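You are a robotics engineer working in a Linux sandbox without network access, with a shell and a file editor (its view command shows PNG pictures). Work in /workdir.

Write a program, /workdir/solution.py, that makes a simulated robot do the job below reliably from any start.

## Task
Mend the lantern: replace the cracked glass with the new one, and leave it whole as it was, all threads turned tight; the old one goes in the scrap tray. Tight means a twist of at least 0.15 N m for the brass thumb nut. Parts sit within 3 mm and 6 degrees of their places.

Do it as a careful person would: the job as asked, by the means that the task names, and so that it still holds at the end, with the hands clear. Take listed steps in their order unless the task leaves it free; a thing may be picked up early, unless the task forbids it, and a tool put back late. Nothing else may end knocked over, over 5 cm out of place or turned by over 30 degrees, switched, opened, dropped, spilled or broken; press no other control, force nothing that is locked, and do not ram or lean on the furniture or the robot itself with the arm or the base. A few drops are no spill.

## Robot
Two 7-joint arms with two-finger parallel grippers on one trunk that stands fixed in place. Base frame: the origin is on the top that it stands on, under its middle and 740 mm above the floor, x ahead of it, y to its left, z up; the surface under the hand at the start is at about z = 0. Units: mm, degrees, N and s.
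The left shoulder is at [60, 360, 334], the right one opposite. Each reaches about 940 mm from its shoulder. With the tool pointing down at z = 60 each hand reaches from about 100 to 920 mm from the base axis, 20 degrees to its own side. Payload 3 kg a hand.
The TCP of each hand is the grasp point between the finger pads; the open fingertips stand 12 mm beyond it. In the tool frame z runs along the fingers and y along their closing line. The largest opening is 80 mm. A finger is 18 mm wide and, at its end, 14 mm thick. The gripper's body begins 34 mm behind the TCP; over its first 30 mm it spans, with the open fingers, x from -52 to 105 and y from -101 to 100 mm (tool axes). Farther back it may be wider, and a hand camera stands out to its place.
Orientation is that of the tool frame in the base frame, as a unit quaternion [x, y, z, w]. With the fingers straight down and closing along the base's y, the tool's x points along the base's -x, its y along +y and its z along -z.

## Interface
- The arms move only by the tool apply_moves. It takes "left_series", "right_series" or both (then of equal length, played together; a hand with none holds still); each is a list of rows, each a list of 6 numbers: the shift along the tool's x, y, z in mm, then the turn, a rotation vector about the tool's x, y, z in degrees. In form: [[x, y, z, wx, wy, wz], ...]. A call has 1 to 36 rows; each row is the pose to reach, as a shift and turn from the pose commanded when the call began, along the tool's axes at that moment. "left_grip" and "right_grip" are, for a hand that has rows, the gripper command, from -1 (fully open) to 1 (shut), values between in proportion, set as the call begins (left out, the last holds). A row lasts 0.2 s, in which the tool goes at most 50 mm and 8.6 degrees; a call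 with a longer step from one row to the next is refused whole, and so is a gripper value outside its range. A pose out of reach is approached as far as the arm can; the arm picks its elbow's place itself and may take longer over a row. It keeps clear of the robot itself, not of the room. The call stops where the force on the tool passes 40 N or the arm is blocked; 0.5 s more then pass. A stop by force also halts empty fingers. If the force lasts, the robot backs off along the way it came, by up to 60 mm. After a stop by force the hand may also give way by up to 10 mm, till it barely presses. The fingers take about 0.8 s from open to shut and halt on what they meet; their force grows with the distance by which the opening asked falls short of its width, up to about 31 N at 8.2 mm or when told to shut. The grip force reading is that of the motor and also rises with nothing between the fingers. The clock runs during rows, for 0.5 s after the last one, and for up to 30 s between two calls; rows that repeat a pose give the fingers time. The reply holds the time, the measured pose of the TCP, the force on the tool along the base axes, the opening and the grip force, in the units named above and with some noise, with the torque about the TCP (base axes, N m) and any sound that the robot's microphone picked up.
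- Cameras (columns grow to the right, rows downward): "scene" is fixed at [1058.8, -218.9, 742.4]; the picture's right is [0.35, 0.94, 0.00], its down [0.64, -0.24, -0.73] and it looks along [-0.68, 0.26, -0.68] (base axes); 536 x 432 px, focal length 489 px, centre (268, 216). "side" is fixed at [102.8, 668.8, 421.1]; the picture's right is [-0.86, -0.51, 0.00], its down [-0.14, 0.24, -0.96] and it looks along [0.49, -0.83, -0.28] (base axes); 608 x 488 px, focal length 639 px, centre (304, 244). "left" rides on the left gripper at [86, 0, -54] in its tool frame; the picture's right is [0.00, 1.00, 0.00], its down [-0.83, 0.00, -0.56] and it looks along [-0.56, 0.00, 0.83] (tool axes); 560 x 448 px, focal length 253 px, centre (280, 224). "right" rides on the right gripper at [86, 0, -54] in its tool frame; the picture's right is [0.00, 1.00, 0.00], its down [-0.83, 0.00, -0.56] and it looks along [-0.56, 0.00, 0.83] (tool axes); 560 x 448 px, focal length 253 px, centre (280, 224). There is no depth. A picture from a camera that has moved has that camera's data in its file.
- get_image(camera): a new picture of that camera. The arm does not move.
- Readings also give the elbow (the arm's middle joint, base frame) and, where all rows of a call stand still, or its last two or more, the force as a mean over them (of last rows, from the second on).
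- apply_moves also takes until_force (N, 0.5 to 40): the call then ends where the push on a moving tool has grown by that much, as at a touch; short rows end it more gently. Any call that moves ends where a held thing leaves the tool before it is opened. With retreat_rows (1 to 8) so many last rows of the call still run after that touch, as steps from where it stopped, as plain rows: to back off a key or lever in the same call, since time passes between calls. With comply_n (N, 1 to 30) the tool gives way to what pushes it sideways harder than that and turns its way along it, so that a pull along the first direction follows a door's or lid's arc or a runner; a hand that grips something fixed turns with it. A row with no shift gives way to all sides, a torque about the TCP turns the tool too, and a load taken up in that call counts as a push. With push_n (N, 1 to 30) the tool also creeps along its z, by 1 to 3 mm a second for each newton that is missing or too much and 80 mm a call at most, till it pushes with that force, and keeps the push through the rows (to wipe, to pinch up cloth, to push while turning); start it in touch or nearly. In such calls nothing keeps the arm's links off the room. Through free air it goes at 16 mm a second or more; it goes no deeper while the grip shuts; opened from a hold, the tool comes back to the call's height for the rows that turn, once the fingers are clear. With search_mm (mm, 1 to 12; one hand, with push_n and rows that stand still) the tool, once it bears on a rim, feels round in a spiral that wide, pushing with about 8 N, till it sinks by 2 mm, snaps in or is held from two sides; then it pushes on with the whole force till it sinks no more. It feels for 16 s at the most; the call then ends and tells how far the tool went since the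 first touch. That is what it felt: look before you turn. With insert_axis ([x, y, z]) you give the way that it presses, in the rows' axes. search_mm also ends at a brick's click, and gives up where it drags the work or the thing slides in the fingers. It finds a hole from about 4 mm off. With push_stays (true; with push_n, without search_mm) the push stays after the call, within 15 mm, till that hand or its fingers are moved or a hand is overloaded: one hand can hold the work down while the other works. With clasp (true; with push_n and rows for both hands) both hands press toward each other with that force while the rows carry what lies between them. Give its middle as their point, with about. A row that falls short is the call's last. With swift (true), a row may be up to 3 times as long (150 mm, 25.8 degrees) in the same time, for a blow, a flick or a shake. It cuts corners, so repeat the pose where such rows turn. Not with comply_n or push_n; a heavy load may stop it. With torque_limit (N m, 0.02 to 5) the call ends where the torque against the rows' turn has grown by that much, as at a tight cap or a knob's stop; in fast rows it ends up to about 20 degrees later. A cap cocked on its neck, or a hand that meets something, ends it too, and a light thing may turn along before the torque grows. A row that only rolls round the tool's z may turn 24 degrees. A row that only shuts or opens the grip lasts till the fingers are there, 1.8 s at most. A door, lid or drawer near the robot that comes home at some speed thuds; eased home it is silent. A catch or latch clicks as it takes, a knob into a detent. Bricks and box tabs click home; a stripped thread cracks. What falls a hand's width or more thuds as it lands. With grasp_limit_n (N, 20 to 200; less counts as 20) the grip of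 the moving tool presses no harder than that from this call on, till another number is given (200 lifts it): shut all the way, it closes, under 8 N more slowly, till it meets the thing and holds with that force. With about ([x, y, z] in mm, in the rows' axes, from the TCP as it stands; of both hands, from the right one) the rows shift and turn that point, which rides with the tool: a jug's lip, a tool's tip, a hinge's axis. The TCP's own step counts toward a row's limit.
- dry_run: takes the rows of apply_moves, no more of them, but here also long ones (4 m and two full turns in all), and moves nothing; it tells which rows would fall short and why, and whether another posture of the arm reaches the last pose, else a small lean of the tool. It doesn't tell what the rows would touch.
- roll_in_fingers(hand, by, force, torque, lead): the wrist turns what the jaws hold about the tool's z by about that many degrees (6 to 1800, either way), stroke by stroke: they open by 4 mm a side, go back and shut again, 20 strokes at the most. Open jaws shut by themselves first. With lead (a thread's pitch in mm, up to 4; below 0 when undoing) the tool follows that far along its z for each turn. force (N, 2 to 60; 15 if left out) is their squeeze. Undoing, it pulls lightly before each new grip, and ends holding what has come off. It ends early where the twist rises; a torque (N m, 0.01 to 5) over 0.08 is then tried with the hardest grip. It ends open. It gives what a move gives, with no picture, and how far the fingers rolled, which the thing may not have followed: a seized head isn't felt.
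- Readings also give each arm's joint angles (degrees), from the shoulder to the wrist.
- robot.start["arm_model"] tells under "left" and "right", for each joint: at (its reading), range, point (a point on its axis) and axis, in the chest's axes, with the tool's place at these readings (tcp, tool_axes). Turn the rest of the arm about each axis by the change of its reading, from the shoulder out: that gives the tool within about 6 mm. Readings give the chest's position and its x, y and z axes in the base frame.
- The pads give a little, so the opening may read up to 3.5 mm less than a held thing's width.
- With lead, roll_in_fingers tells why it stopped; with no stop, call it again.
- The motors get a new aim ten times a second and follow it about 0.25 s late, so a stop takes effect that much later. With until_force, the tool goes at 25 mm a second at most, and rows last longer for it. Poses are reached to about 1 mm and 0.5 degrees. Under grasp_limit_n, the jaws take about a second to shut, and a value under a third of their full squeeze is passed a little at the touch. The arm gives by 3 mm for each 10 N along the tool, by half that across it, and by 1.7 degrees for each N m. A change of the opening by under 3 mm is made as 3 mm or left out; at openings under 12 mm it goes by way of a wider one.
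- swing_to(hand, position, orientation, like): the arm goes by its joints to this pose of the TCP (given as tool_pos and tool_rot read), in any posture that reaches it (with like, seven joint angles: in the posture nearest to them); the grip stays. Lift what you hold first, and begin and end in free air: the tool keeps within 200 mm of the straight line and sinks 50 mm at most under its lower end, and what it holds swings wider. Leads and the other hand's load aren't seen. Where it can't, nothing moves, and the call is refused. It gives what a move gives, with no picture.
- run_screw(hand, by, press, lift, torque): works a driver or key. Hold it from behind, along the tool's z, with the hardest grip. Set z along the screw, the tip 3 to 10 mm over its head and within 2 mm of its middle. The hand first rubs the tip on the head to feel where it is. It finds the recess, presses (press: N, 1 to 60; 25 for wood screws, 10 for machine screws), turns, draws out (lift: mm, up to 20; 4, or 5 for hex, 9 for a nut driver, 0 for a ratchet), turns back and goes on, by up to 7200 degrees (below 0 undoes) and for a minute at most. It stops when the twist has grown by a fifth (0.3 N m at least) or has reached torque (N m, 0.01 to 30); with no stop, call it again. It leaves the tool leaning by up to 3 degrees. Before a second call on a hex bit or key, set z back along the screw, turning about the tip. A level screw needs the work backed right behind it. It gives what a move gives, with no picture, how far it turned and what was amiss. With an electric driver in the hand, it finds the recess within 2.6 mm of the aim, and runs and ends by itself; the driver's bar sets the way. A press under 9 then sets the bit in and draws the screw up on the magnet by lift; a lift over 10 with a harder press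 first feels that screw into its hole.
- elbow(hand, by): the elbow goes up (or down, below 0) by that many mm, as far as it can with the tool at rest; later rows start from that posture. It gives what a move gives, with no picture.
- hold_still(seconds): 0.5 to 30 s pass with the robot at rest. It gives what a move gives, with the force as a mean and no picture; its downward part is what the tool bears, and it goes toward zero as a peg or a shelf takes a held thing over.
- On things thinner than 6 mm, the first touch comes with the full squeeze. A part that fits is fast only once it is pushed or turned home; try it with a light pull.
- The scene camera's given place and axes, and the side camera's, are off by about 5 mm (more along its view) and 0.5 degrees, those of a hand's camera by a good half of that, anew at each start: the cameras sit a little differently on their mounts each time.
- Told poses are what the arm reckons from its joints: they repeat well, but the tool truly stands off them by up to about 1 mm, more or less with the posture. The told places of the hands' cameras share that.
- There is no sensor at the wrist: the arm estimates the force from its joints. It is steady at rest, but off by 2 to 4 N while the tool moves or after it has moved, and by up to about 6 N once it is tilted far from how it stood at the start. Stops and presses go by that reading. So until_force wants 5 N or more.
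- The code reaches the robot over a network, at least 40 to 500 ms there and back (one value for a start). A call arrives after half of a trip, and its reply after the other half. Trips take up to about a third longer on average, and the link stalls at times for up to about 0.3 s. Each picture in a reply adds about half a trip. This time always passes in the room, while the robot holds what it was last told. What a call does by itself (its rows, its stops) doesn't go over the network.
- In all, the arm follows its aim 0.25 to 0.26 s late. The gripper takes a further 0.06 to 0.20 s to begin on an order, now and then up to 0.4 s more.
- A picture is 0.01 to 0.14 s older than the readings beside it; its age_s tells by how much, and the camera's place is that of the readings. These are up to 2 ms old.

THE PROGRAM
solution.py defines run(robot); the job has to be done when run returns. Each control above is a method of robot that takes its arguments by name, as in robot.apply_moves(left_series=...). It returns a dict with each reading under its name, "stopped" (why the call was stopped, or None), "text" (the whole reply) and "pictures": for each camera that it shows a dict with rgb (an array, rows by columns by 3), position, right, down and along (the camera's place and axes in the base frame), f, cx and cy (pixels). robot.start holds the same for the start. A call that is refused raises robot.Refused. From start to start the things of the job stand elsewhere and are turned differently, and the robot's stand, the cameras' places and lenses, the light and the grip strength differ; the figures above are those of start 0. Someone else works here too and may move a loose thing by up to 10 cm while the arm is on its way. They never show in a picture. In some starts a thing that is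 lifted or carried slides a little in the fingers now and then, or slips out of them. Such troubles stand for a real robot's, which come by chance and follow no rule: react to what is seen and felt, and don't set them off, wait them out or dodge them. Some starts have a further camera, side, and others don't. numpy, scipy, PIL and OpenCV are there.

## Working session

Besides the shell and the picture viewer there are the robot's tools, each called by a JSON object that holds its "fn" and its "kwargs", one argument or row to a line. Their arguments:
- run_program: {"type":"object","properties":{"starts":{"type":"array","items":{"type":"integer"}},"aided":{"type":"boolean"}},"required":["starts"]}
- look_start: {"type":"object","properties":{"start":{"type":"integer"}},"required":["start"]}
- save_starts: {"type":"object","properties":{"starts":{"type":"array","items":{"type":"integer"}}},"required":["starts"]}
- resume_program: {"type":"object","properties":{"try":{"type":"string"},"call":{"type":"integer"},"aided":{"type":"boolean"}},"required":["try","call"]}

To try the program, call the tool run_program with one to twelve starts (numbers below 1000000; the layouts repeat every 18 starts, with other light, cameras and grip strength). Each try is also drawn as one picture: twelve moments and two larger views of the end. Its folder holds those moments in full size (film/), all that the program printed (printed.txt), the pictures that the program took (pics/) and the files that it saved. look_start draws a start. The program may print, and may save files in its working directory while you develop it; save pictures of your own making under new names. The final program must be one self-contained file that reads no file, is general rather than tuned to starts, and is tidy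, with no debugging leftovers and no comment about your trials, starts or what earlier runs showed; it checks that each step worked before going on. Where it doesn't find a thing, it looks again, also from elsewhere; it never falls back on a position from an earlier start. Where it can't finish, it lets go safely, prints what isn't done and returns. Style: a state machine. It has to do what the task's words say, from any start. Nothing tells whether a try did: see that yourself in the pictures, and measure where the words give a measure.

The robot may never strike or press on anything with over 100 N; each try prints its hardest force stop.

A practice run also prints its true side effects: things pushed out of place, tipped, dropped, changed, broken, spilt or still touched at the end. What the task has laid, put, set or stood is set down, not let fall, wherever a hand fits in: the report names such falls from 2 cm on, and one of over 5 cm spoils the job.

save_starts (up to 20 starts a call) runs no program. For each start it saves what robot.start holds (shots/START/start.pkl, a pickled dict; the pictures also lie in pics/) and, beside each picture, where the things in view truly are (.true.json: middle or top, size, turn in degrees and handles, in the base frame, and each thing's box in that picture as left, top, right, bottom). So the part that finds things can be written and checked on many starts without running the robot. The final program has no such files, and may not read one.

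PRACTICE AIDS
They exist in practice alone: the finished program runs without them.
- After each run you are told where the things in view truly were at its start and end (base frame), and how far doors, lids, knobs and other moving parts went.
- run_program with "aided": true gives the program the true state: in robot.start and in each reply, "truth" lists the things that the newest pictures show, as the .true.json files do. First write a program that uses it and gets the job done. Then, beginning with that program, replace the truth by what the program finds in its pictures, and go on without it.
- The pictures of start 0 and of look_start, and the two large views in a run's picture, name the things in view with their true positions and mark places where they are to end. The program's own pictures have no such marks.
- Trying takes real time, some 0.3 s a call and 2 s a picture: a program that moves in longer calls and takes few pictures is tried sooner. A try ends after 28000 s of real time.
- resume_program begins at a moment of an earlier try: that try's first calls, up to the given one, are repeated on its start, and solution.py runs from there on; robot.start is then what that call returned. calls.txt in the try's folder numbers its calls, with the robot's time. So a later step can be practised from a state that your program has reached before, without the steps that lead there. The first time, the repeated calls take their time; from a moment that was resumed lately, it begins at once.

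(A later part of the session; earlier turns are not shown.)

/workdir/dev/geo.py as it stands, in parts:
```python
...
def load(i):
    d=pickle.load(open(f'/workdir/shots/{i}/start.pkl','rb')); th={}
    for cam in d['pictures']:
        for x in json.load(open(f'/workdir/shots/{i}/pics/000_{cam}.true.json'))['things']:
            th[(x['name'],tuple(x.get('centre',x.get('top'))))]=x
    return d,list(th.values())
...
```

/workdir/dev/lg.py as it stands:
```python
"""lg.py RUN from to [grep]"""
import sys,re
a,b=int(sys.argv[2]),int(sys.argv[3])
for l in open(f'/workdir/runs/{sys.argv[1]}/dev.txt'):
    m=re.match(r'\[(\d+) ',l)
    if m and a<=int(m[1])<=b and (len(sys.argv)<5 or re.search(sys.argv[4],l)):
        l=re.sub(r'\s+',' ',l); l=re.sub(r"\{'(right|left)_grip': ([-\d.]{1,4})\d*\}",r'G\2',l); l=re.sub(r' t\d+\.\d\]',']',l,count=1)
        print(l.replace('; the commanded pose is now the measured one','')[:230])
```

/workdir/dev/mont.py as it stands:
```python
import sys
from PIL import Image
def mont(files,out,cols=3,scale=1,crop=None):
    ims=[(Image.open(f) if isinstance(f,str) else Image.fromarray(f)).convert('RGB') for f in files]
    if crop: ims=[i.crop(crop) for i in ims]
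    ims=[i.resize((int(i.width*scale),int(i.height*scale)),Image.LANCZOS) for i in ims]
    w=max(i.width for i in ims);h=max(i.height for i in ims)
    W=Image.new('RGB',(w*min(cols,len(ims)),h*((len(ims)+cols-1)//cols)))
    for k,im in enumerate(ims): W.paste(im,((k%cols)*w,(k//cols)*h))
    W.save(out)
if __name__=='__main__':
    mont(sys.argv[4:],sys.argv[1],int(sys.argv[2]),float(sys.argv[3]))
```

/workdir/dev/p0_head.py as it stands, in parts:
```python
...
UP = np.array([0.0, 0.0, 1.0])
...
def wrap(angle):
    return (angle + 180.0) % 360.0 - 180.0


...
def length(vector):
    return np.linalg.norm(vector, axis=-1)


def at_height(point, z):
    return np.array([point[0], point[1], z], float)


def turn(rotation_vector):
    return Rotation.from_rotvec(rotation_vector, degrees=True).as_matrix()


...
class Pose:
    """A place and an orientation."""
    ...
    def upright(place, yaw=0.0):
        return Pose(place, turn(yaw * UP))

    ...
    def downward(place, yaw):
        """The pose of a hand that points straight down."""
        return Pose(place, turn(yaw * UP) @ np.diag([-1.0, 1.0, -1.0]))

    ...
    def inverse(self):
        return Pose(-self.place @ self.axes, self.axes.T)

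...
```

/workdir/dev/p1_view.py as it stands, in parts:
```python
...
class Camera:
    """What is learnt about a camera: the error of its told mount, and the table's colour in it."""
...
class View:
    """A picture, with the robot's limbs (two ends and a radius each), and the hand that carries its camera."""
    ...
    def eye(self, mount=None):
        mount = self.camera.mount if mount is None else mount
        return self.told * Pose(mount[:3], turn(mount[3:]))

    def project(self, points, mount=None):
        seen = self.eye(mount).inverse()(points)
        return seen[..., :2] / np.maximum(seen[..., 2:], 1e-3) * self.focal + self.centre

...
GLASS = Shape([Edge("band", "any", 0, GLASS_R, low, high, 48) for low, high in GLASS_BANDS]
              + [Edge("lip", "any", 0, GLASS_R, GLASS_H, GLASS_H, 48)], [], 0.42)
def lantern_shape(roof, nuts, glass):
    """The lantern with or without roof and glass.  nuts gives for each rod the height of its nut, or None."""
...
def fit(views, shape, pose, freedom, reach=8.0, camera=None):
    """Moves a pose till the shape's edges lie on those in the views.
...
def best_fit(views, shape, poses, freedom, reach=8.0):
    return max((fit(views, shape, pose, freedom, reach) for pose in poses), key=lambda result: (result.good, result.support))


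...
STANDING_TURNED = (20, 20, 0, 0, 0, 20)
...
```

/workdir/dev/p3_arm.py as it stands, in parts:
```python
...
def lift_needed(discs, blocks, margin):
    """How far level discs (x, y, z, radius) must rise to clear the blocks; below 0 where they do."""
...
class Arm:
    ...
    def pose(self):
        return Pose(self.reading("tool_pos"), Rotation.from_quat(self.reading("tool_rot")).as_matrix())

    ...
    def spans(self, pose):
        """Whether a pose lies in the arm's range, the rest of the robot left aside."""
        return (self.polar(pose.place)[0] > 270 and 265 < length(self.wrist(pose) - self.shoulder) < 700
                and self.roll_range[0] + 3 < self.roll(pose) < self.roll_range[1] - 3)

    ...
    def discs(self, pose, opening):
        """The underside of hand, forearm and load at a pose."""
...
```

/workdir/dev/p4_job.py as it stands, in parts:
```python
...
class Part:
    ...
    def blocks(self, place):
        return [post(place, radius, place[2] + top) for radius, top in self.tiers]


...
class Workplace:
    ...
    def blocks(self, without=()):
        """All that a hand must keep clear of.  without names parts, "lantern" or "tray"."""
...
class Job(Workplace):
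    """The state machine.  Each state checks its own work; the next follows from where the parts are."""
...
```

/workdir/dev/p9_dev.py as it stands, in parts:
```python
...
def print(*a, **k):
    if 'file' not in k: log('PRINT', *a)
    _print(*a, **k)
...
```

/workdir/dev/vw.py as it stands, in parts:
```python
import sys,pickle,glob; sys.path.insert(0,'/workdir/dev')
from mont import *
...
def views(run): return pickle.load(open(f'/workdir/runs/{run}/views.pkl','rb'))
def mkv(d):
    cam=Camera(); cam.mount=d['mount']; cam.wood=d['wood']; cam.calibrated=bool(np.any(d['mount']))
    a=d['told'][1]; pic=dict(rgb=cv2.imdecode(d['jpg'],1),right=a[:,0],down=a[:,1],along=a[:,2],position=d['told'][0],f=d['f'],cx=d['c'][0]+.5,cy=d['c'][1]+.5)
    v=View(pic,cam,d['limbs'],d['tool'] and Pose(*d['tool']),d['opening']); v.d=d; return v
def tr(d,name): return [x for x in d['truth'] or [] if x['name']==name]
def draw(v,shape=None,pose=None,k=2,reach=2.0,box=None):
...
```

View /workdir/v/a.png

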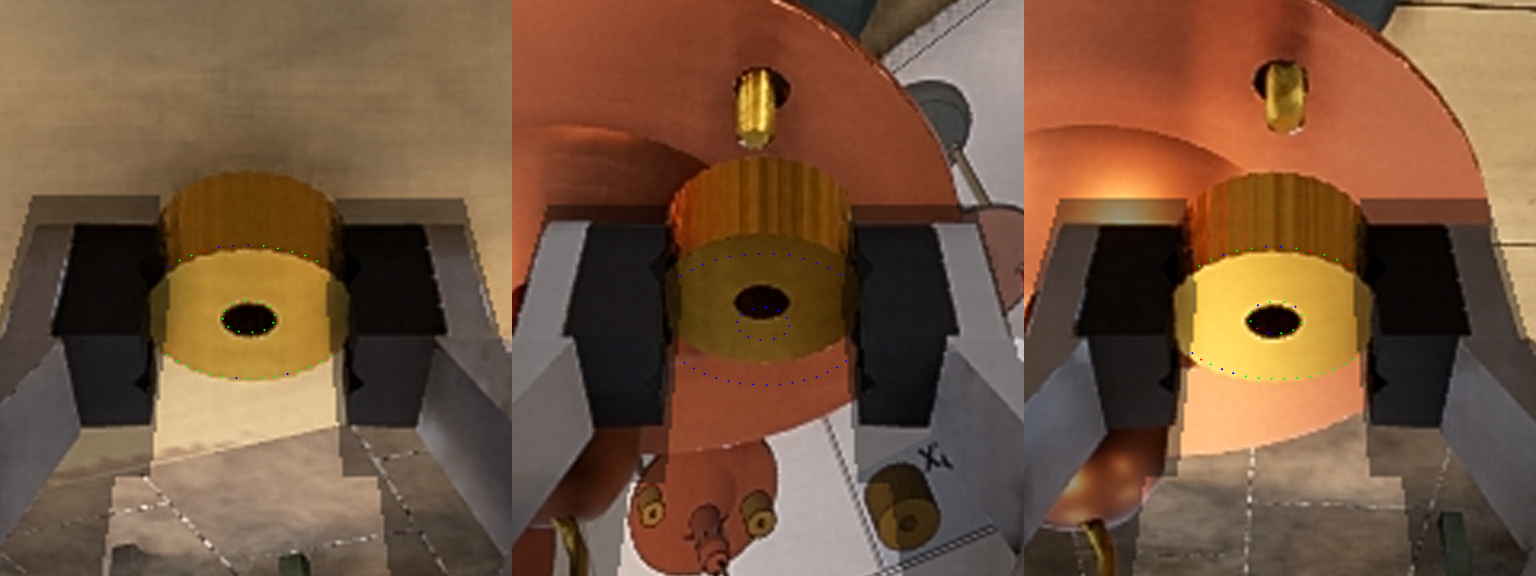

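View /workdir/v/b.png

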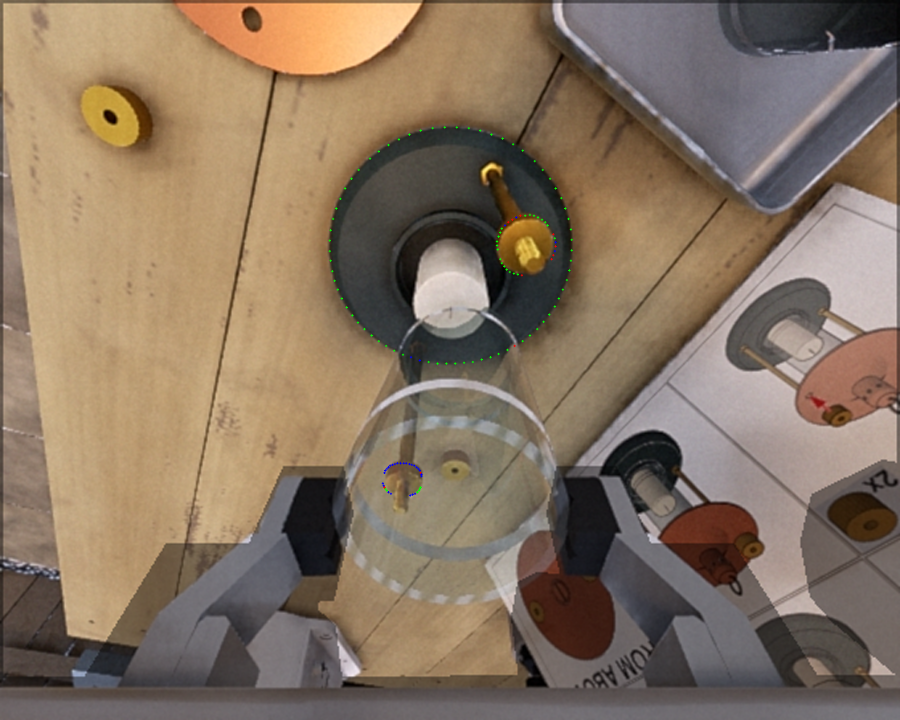

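```bash
cd /workdir; python3 dev/lg.py 014_start0 378 385 | cut -c1-230; echo; python3 dev/lg.py 014_start7 0 37 | cut -c1-200 | uniq -c -f1 | cut -c5-; python3 dev/lg.py 014_start1 384 425 "fit GLASS" | cut -c1-150
cat > dev/sn.py <<'E'
from vw import *
import io
def snap(run,call):
    class U(pickle.Unpickler):
        def persistent_load(s,k): return globals()[k]
    j=Job.__new__(Job); j.__dict__.update(U(io.BytesIO(pickle.load(open(f'/workdir/runs/{run}/snaps.pkl','rb'))[call])).load()); return j
E
cat > /tmp/a.py <<'E'
import sys; sys.path.insert(0,'/workdir/dev')
from sn import *
j=snap('014_start0',381); arm=j.main; part=j.new
print(j.leaflet.place,j.leaflet.yaw,part.pose.place)
for yaw in range(0,360,45):
    P=Pose.downward(part.pose.place+97*UP,yaw); D=arm.discs(P,80)
    print(yaw,arm.spans(P),[(i,round(float(lift_needed(D,[b],5.0)))) for i,b in enumerate(j.blocks([part])) if lift_needed(D,[b],5.0)>0], [d for d in D if lift_needed(d[None],j.blocks([part]),5.0)>0][:2])
E
python3 /tmp/a.py
```

```text
[378] r 8 {'until_force': 7.0} [ 626. -153.2 112.1] y65.5 tilt0.5 F[0.1, -0.7, -1.8] Tz0.07 w55.1 g30.9 
[379] r 17 {'until_force': 6.0} [ 625.7 -153.3 101.1] y65.5 tilt0.5 F[-0.7, -0.2, -0.1] Tz-0.07 w55.1 g30.9 stopped in row 14 (right hand): the force on the tool changed by as much as was asked; the commanded pose now lies on the 
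[380] r 1 G-0.8 [ 625.7 -153.3 101. ] y65.5 tilt0.5 F[-0.8, -0.4, -0.2] Tz-0.05 w75.2 g0.1 
[381] r 8 [ 625.7 -153.6 173.7] y65.5 tilt0.5 F[-0.5, -0.6, -0.9] Tz-0.06 w75.2 g0.2 
[381] STATE PICK_UP new glass dry 14 real 683 
[382] l 2 [365. 663.1 399.5] y44.9 tilt0.3 F[-0.8, -0.6, 2.7] Tz-0.08 w79.9 g0.0 
[383] l 0 [405.5 616.7 400. ] y36.7 tilt0.3 F[-0.5, -0.2, 1.0] Tz-0.03 w79.9 g0.0 
[383] PRINT PICK_UP: the right arm finds no way 
[384] r 3 {'until_force': 15.0} [ 625.6 -153.2 183.8] y65.5 tilt0.5 F[-1.2, -1.1, -0.3] Tz-0.17 w75.2 g0.1 
[384] STATE PICK_UP new glass dry 14 real 689 
[384] PRINT PICK_UP: the right arm finds no way 
[385] r 3 {'until_force': 15.0} [ 626. -153.6 194.2] y65.5 tilt0.5 F[-0.7, -1.0, -0.7] Tz-0.12 w75.2 g0.0 
[385] STATE PICK_UP new glass dry 14 real 692 
[385] PRINT PICK_UP: the right arm finds no way 

  1 [0] STATE SURVEY None dry 0 real 0 
  1 [5] l 3 [434.1 513. 380.7] y0.0 tilt0.0 F[0.5, 0.8, -0.2] Tz0.31 w80.0 g0.0 
  1 [6] l 0 [335.8 690. 399.9] y50.1 tilt0.3 F[1.0, 0.0, 0.2] Tz0.29 w80.0 g0.1 
  1 [8] r 20 G-1.0 [277.2 198.9 450. ] y-261.2 tilt0.0 F[1.1, -0.1, -1.5] Tz0.06 w80.0 g0.1 
  1 [10] dry right hand would fall short: row 13, 14, 15, 16, 17, 18, 19, 20 (row 13: the arm would meet the other arm; short by 4.0 mm and 3.0 degrees; no clear posture reaches the l 
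  1 [11] dry right hand would fall short: row 16, 17, 18, 19, 20, 21, 22, 23 (row 16: the arm would meet the other arm; short by 5.0 mm and 5.0 degrees; no clear posture reaches the l 
  1 [12] dry right hand would fall short: row 11, 12, 13, 14, 15, 16, 17 (row 11: the arm would meet the other arm; short by 11.0 mm and 7.0 degrees; no clear posture reaches the last 
  1 [14] r 10 G-1.0 [367.5 263.2 449.4] y-206.3 tilt0.3 F[0.0, 0.4, -0.7] Tz0.06 w80.0 g0.1 
  1 [16] dry right hand would fall short: row 5, 6, 7, 8, 9, 10, 11, 12, 13 (row 5: the arm would meet the other arm; short by 35.0 mm and 2.0 degrees; no clear posture reaches the la 
  1 [17] dry right hand would fall short: row 5, 6, 7, 8, 9, 10, 11, 12, 13, 14 (row 5: the arm would meet the other arm; short by 8.0 mm and 2.0 degrees; no clear posture reaches the 
  1 [18] dry right hand would fall short: row 5, 6, 7, 8, 9, 10, 11, 12, 13 (row 5: the arm would meet the other arm; short by 35.0 mm and 4.0 degrees; no clear posture reaches the la 
  1 [19] dry right hand would fall short: row 5, 6, 7, 8, 9, 10, 11, 12 (row 5: the arm would meet the other arm; short by 35.0 mm and 2.0 degrees; no clear posture reaches the last p 
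  1 [20] dry right hand would fall short: row 5, 6, 7, 8, 9, 10, 11, 12, 13 (row 5: the arm would meet the other arm; short by 8.0 mm and 2.0 degrees; no clear posture reaches the las 
  1 [21] dry right hand would fall short: row 5, 6, 7, 8, 9, 10, 11, 12 (row 5: the arm would meet the other arm; short by 35.0 mm and 4.0 degrees; no clear posture reaches the last p 
  1 [23] r 11 G-1.0 [311.4 260.6 290.2] y-214.9 tilt0.1 F[0.7, 1.2, -0.2] Tz0.26 w80.0 g0.0 
  1 [25] dry right hand would fall short: row 6, 7, 8, 9, 10, 11, 12, 13, 14, 15 (row 6: the arm would meet the other arm; short by 7.0 mm and 5.0 degrees; no clear posture reaches th 
  1 [26] dry right hand would fall short: row 7, 8, 9, 10, 11, 12, 13, 14, 15, 16, 17, 18 (row 7: the arm would meet the other arm; short by 9.0 mm and 9.0 degrees; no clear posture r 
  1 [27] dry right hand would fall short: row 5, 6, 7, 8, 9, 10, 11, 12 (row 5: the arm would meet the other arm; short by 7.0 mm and 3.0 degrees; no clear posture reaches the last po 
  1 [28] dry right hand would fall short: row 6, 7, 8, 9, 10, 11, 12 (row 6: the arm would meet the other arm; short by 7.0 mm and 5.0 degrees; no clear posture reaches the last pose 
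  1 [29] dry right hand would fall short: row 7, 8, 9, 10, 11, 12, 13, 14, 15 (row 7: the arm would meet the other arm; short by 9.0 mm and 9.0 degrees; no clear posture reaches the l 
  1 [30] dry right hand would fall short: row 5, 6, 7, 8, 9 (row 5: the arm would meet the other arm; short by 7.0 mm and 3.0 degrees; no clear posture reaches the last pose from here 
  1 [31] dry right hand would fall short: row 8, 9, 10, 11, 12, 13, 14, 15, 16, 17, 18, 19, 20, 21, 22, 23, 24 (row 8: the arm would meet the other arm; short by 6.0 mm and 10.0 degre 
  1 [32] dry right hand would fall short: row 8, 9, 10, 11, 12, 13, 14, 15, 16, 17, 18, 19, 20, 21, 22, 23, 24, 25, 26, 27 (row 8: the arm would meet the other arm; short by 4.0 mm an 
  1 [33] dry right hand would fall short: row 7, 8, 9, 10, 11, 12, 13, 14, 15, 16, 17, 18, 19, 20, 21 (row 7: the arm would meet the other arm; short by 4.0 mm and 5.0 degrees; no cle 
  1 [34] dry right hand would fall short: row 8, 9, 10, 11, 12, 13, 14, 15, 16, 17, 18, 19, 20, 21 (row 8: the arm would meet the other arm; short by 6.0 mm and 10.0 degrees; no clear 
  1 [35] dry right hand would fall short: row 8, 9, 10, 11, 12, 13, 14, 15, 16, 17, 18, 19, 20, 21, 22, 23, 24 (row 8: the arm would meet the other arm; short by 4.0 mm and 7.0 degree 
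  1 [36] dry right hand would fall short: row 7, 8, 9, 10, 11, 12, 13, 14, 15, 16, 17, 18 (row 7: the arm would meet the other arm; short by 4.0 mm and 5.0 degrees; no clear posture r 
  1 [36] PRINT SURVEY: the right camera could not be calibrated 
  1 [37] r 3 {'until_force': 15.0} [311.3 260.9 300.3] y-214.9 tilt0.2 F[1.0, -0.2, -1.7] Tz0.07 w80.0 g0.1 
  1 [37] STATE SURVEY None dry 24 real 25 
[385] fit GLASS [65] [470.8 -37.7 89.8] y-199.5 t0.6 d[ 4.5 -0.9 2. ] s0.16 BAD glass [456.0, -36.0, 129.0] y5.0 t14 | ked glass [537.0, -214.0, 59.0]
[393] fit GLASS [66] [467.5 -38.3 90.9] y-200.0 t0.3 d[ 3.2 -0.7 2.9] s0.20 BAD glass [454.0, -37.0, 130.0] y4.0 t14 | ked glass [537.0, -214.0, 59.0]
[397] fit GLASS [67] [466.9 -37.2 89.9] y-200.0 t0.5 d[ 2. -0.5 1.6] s0.27 BAD glass [454.0, -36.0, 130.0] y4.0 t13 | ked glass [537.0, -214.0, 59.0] 
[405] fit GLASS [68] [465.8 -38.1 89. ] y-200.1 t0.8 d[ 0.6 -0.6 0.8] s0.24 BAD glass [454.0, -36.0, 130.0] y4.0 t13 | ked glass [537.0, -214.0, 59.0]
[413] fit GLASS [69] [467.7 -38.1 90.4] y-199.2 t0.1 d[ 3.1 -0.8 2.3] s0.27 BAD glass [454.0, -37.0, 130.0] y5.0 t14 | ked glass [537.0, -214.0, 59.0]
[421] fit GLASS [70] [470.1 -38.3 91. ] y-200.0 t1.4 d[ 3.9 -1.2 2.5] s0.25 BAD glass [455.0, -36.0, 130.0] y5.0 t14 | ked glass [537.0, -214.0, 59.0]
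[ 230.  -245.5    0. ] -234.0 [234.   78.5   0. ]
0 True [] []
45 True [] []
90 True [] []
135 True [] []
180 True [] []
225 True [] []
270 True [] []
315 True [] []
```

```bash
cd /workdir
ls shots/7/pics; python3 dev/mont.py v/a.png 2 1.3 shots/7/pics/*scene.png shots/11/pics/*scene.png; cat dev/e9lib.py | head -50; ls runs/011_start7; head -c 2500 runs/011_start7/printed.txt
```

```text
000_left.json
000_left.png
000_left.true.json
000_right.json
000_right.png
000_right.true.json
000_scene.json
000_scene.png
000_scene.true.json
000_side.json
000_side.png
000_side.true.json
SH={'left':np.array([60,360.]),'right':np.array([60,-360.])}
def wrap(a): return (a+180)%360-180
def polar(h,p):
    d=np.array(p[:2])-SH[h]; return np.hypot(*d),np.degrees(np.arctan2(d[1],d[0]))
def q7of(h,p,yaw):
    a=(polar(h,p)[1]-yaw)*(1 if h=='right' else -1)
    return wrap(a+45)-45
def reach(h,p):
    r,_=polar(h,p); d=np.hypot(r-88,p[2]+207-334); return r>280 and 265<d<690
def travel(x,h,p,yaw,grip=None):
    p0,R0=x.cmd.get(h) or x.pose(h); m=R0.as_matrix(); y0=np.degrees(np.arctan2(-m[1,0],-m[0,0]))
    r0,a0=polar(h,p0); r1,a1=polar(h,p); sg=1 if h=='right' else -1
    dy=(a1-a0)-sg*(q7of(h,p,yaw)-q7of(h,p0,y0))
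    n=int(max(abs(r1-r0)/30,abs(a1-a0)*max(r0,r1)/57/30,abs(p[2]-p0[2])/30,abs(dy)/8))+1
    P=[(np.r_[SH[h]+(r0+(r1-r0)*t)*np.array([np.cos(np.radians(a0+(a1-a0)*t)),np.sin(np.radians(a0+(a1-a0)*t))]),p0[2]+(p[2]-p0[2])*t],down(y0+dy*t)) for t in np.arange(1,n+1)/n]
    P.append(P[-1])
    for i in range(0,len(P),20):
        pc,Rc=x.cmd.get(h) or x.pose(h); Q=P[i:i+20]; x.cmd[h]=Q[-1]
        k={h+'_series':[[float(v) for v in np.r_[Rc.inv().apply(a-pc),(Rc.inv()*b).as_rotvec(degrees=True)]] for a,b in Q]}
        if grip is not None: k[h+'_grip']=grip
        r=x.call('apply_moves',**k)
        if r is None or r['stopped']: print('stop',r and r['stopped']); return
    e=np.linalg.norm(x.pose(h)[0]-p)
    if e>3: print('short',h,p,yaw,e,[l for l in r['text'].split('\n') if not l.startswith(('left_','right_','chest','time'))])
calls.txt
film
film.png
pics
printed.txt
solution.py
left nutB 0  short: row 4 (row 4: the arm would meet the robot's body; short by 113.0 mm and 0.0 degrees; another posture of the arm reaches the last pose)
left ctr115 0  short: row 4 (row 4: the arm would meet the robot's body; short by 184.0 mm and 0.0 degrees; another posture of the arm reaches the last pose)
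left glass 0  short: row 3, 4 (row 3: the arm would meet the robot's body; short by 258.0 mm and 0.0 degrees; no clear posture reaches the last pose from here; it does with the tool turned by [15.0, 0.0, 0.0] degrees about the base axes)
left nutB 90  short: row 4 (row 4: the arm would meet the robot's body; short by 113.0 mm and 0.0 degrees; another posture of the arm reaches the last pose)
left ctr115 90  short: row 4 (row 4: the arm would meet the robot's body; short by 184.0 mm and 0.0 degrees; no clear posture reaches the last pose from here; it does with the tool turned by [-11.0, 11.0, 0.0] degrees about the base axes)
left glass 90  short: row 2, 3, 4 (row 2: joint 2, 7 at its end (1 is at the shoulder); short by 1.0 mm and 26.0 degrees; no clear posture reaches the last pose from here; it does with the tool turned by [0.0, -15.0, 0.0] degrees about the base axes)
left nutB 180  short: row 4 (row 4: joint 2, 4 at its end (1 is at the shoulder); short by 88.0 mm and 0.0 degrees; another posture of the arm reaches the last pose)
left ctr115 180  short: row 4 (row 4: joint 2, 4 at its end (1 is at the shoulder); short by 167.0 mm and 0.0 degrees; another posture of the arm reaches the last pose)
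left glass 180  short: row 3, 4 (row 3: joint 2, 4 at its end (1 is at the shoulder); short by 235.0 mm and 0.0 degrees; no clear posture reaches the last pose from here; it does with the tool turned by [15.0, 0.0, 0.0] degrees about the base axes)
left nutB -90  short: row 4 (row 4: the arm would meet the robot's body; short by 113.0 mm and 0.0 degrees; another posture of the arm reaches the last pose)
left ctr115 -90  short: row 4 (row 4: the arm would meet the robot's body; short by 184.0 mm and 0.0 degrees; no clear posture reaches the last pose from here; it does with the tool turned by [11.0, 11.0, 0.0] degrees about the base axes)
left glass -90  short: row 3, 4 (row 3: the arm would meet the robot's body; short by 262.0 mm and 0.0 degrees; no clear posture reaches the last pose from here; it does with the tool turned by [15.0, 0.0, 0.0] degrees about the base axes)
left parked 25 [-26.0, -22.4, 0.8, 114.3, 0.3, 88.2, -0.2] [449.8, 541.6, 519.9]
```

View /workdir/v/a.png

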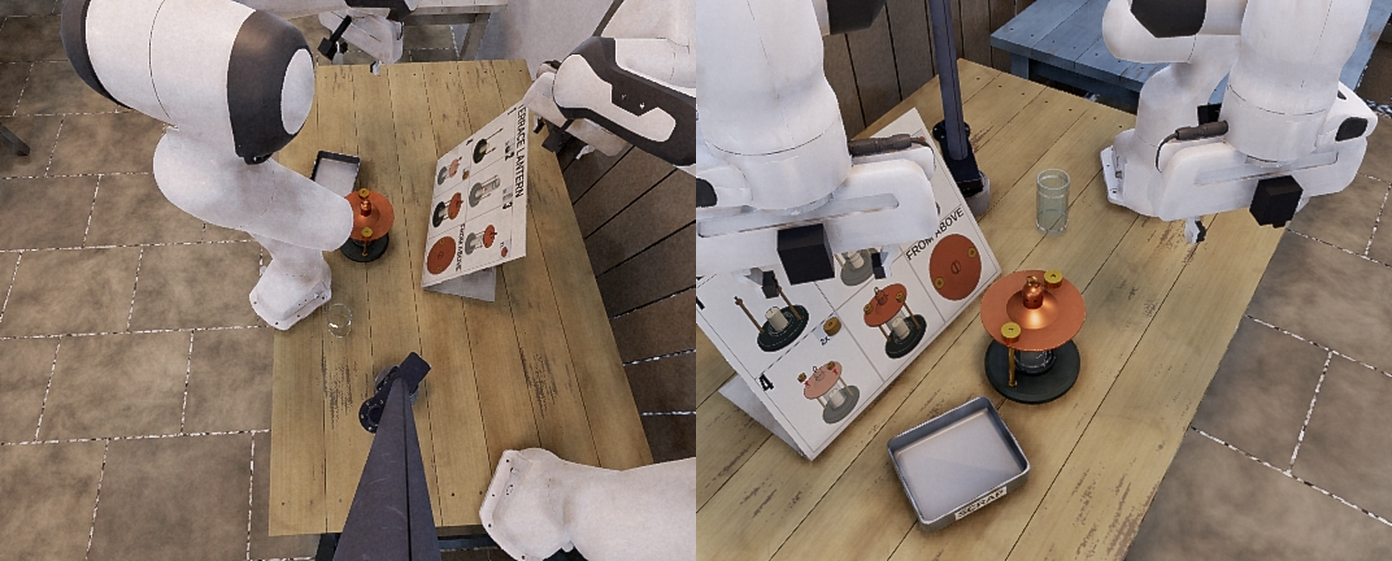

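```bash
cd /workdir; tail -n +14 runs/011_start7/printed.txt | cut -c1-170 | head -50; cat > /tmp/a.py <<'E'
import sys; sys.path.insert(0,'/workdir/dev')
from vw import *
ims=[]
for s,c in ((7,'scene'),(11,'scene'),(7,'side'),(0,'scene')):
    st=pickle.load(open(f'/workdir/shots/{s}/start.pkl','rb')); v=View(st['pictures'][c],Camera())
    im=v.rgb.astype('u1').copy()
    for z in range(0,900,50):
        p=v.project(np.array([0,0,z],float)); cv2.circle(im,tuple(p.astype(int)),2,(255,0,0),-1)
    print(s,c,v.eye().place); ims.append(im)
mont(ims,'/workdir/v/a.png',2,1.2)
E
python3 /tmp/a.py
```

```text
right hand would fall short: row 5 (row 5: the arm would meet the other arm; short by 45.0 mm and 0.0 degrees; another posture of the arm reaches the last pose)
right hand would fall short: row 3, 4, 5 (row 3: joint 1 at its end (1 is at the shoulder); short by 124.0 mm and 0.0 degrees; another posture of the arm reaches the last
nutA      OOOOOOOJOOOOOOOOOOOOOOOO
nutB      OOOOOOOJOOOOOOOOOOOOOOOO
ctr115    OOOOOOOJOOOOOOOOOOOOOOOO
every row is in reach
ctr230    ....OOOJOOOOOO..OOOOO...
glass     OOOOOOOJJJOOOOOOOOOOOOOO
glass200  OOOOOOOJJJOOOOOOOOOOOOOO
left parked 60 [-41.5, -24.5, -15.4, 125.4, -6.4, 78.6, 5.8] [274.8, 732.1, 450.1]    yaw -180..165
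nutA      OOOOOOOJOOOOOOOOOOOOOOOO
nutB      OOOOOOOJOOOOOOOOOOOOOOOO
ctr115    OOOOOOOJOOOOOOOOOOOOOOOO
ctr230    ..OOOOOJOOOOOOOOOOOOOO..
glass     OOOOOOOOJJOOOOOOOOOOOOOO
glass200  OOOOOOOOJJOOOOOOOOOOOOOO
left parked 130 [-75.6, -22.2, -47.9, 123.6, -17.3, 72.5, 14.1] [-248.3, 727.5, 399.8]    yaw -180..165
nutA      OOOOOOOJOOOOOOOOOOOOOOOO
nutB      OOOOOOOJOOOOOOOOOOOOOOOO
ctr115    OOOOOOOJOOOOOOOOOOOOOOOO
ctr230    OOOOOOOJOOOOOOOOOOOOOOOO
right hand would fall short: row 5 (row 5: the arm would meet the robot's body; short by 4.0 mm and 0.0 degrees; no clear posture reaches the last pose from here; it does
glass     OO.?OOOJJ?OOOO.......OOO
glass200  OO.....JJ?OOOO.......OOO
left parked -20 [3.5, 9.5, 21.1, 48.9, -4.1, 122.2, 2.3] [529.9, 188.8, 700.6]    yaw -180..165
nutA      ...OOOOJOOO.....OOOO....
nutB      .......JOO..............
ctr115    .....??JOOO......?......
ctr230    .......JOO..............
glass     OOOOOOOJJJOOOOOOOOOOOOOO
glass200  OOOOOOOJJJOOOOOOOOOOOOOO
7 scene [-118.    38.8  883.9]
11 scene [ 950.6 -105.   818.1]
7 side [1349.6  794.4  570.5]
0 scene [1058.8 -218.9  742.4]
```

View /workdir/v/a.png

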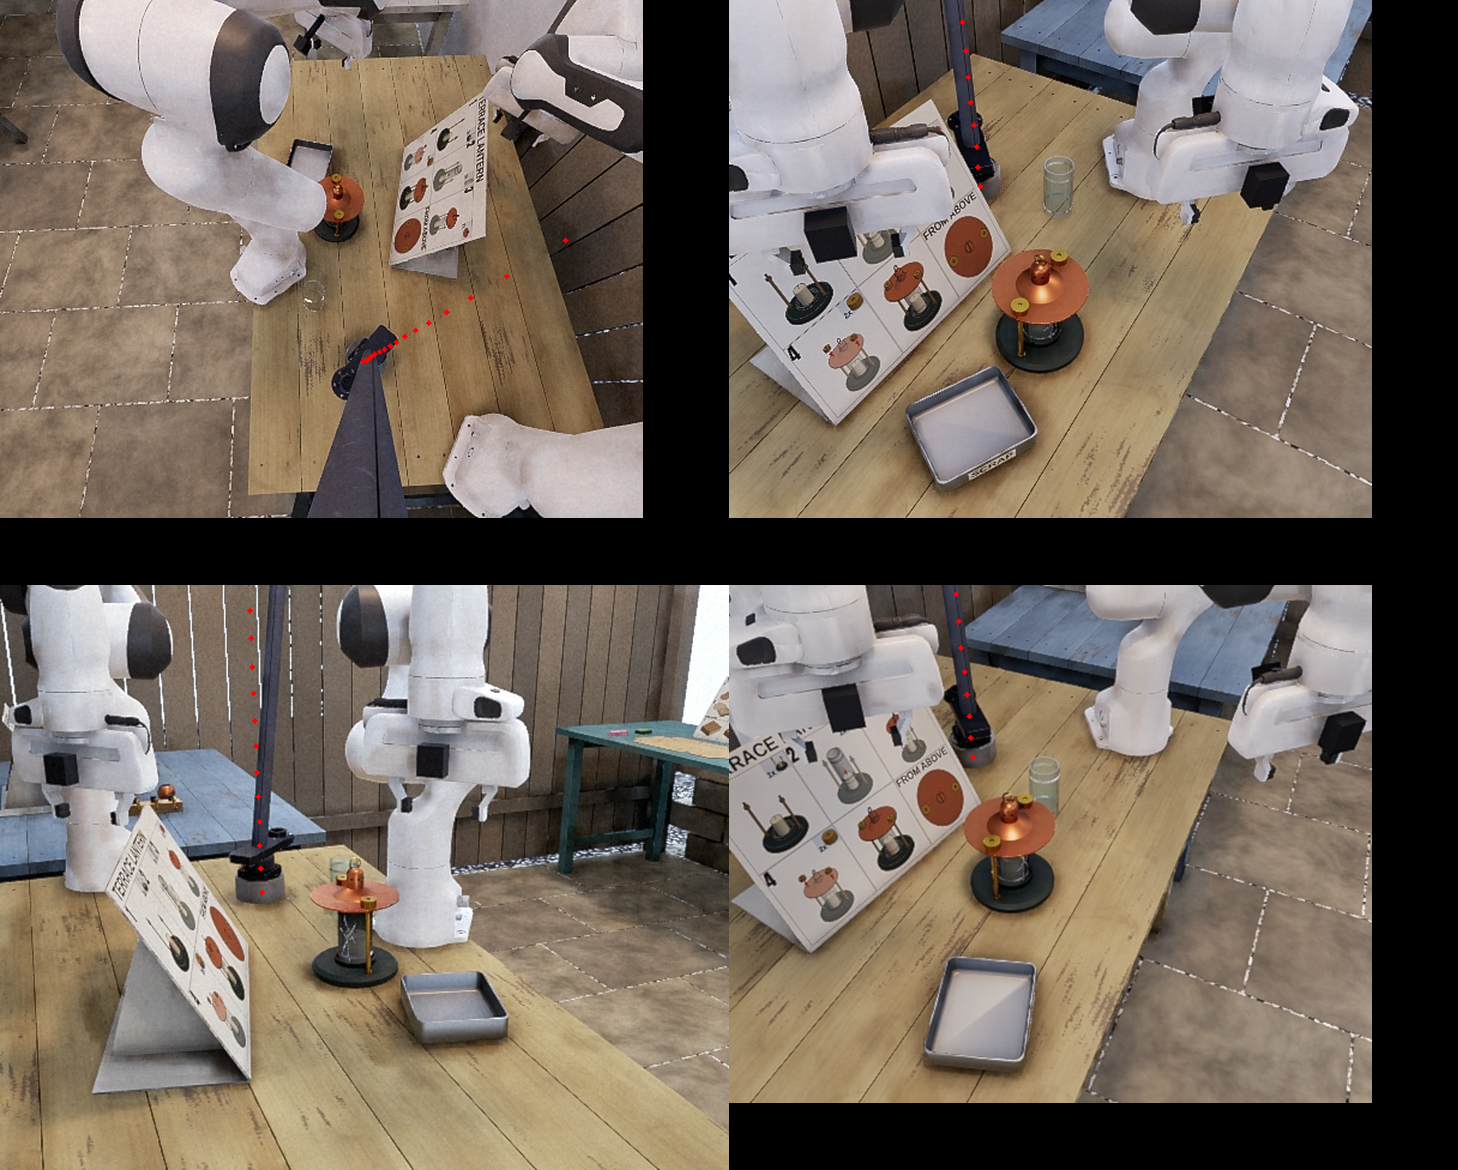

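```bash
cd /workdir; cat > /tmp/a.py <<'E'
import sys,time; sys.path.insert(0,'/workdir/dev')
from vw import *
V=views('014_start1')
for n in (64,65,67):
    v=mkv(V[n]); t0=time.time()
    held=Pose.downward(97*UP,0).inverse()
    hyp=[v.tool*Pose((0,0,dz),turn((0,a,0)))*held for dz in (0,7,14) for a in range(-30,31,6)]
    r=best_fit([v],GLASS,hyp,(6,.5,6,0,6,0),5.0); g=tr(V[n],'glass')[0]
    print(n,r.pose([0,0,55]),round(r.pose.tilt,1),round(r.support,2),g['centre'],g['tilt'],round(time.time()-t0,1), sorted(round(fit([v],GLASS,h,(6,.5,6,0,6,0),5.0).support,2) for h in hyp)[::-1][:12])
for run in ('014_start3','014_start2','014_start1'):
  V=views(run); k=0
  for d in V:
    if d['state'] and d['state'][0] in('UNSCREW','TIGHTEN') and d['tool'] and d['tool'][0][2]<156:
        k+=1
        if k%9: continue
        f=tr(d,'lantern foot')
        if not f: continue
        v=mkv(d); L=Pose.upright(at_height(f[0]['centre'],0),f[0]['yaw']); hs=[]
        for x in (55,-55):
            m=[q for q in tr(d,'brass thumb nut') if length(at_height(q['centre'],0)-L([x,0,0]))<5 and q['centre'][2]>100]
            hs.append(m[0]['centre'][2]-6 if m else None)
        r=fit([v],lantern_shape(True,hs,True),L*Pose.upright((1,1,0),3),STANDING_TURNED)
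        print(run,d['n'],hs,r.pose.place-L.place,round(wrap(r.pose.yaw-L.yaw),1),round(r.support,2))
        last=(v,lantern_shape(True,hs,True),r.pose)
mont([draw(*last)],'/workdir/v/a.png',1,.7)
E
python3 /tmp/a.py
```

```text
64 [401.2 155.2  71.9] 0.2 0.84 [401.0, 156.0, 72.0] 0 0.5 [0.84, 0.84, 0.79, 0.44, 0.42, 0.41, 0.4, 0.35, 0.34, 0.34, 0.33, 0.32]
65 [457.8 -34.6 129. ] 12.9 0.57 [456.0, -36.0, 129.0] 14 0.5 [0.57, 0.5, 0.42, 0.4, 0.38, 0.37, 0.36, 0.35, 0.34, 0.34, 0.34, 0.32]
67 [456.1 -34.4 129.6] 12.5 0.54 [454.0, -36.0, 130.0] 13 0.5 [0.54, 0.54, 0.39, 0.37, 0.36, 0.35, 0.34, 0.34, 0.33, 0.32, 0.31, 0.29]
014_start3 21 [136.0, 131.0] [ 0.1 -0.   0. ] 0.1 0.82
014_start3 36 [None, 134.0] [ 0.3 -0.7  0. ] -0.2 0.64
014_start3 45 [None, 137.0] [-0.7 -0.3  0. ] 0.1 0.82
014_start3 87 [134.0, None] [-0.5 -0.3  0. ] 0.3 0.71
014_start3 96 [131.0, None] [ 0.1 -1.7  0. ] -0.2 0.78
014_start3 105 [131.0, None] [ 0.2 -0.4  0. ] -0.1 0.9
014_start3 123 [131.0, 136.0] [-0.4  0.6  0. ] -0.3 0.8
014_start3 132 [131.0, 133.0] [-0.3 -0.3  0. ] -0.2 0.78
014_start2 21 [136.0, 131.0] [0.2 0.4 0. ] 0.1 0.58
014_start2 39 [None, 133.0] [ 0.4 -0.3  0. ] -0.5 0.97
014_start2 48 [None, 137.0] [1.4 0.2 0. ] 1.0 0.69
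014_start2 93 [134.0, None] [1.4 0.7 0. ] -0.1 0.93
014_start2 102 [131.0, None] [1.4 0.2 0. ] 0.2 0.9
014_start1 21 [135.0, 131.0] [ 1.6 -0.2  0. ] -0.0 0.9
014_start1 36 [None, 133.0] [0.6 0.6 0. ] -0.1 0.81
014_start1 45 [None, 137.0] [ 0.2 -0.2  0. ] 0.4 0.87
```

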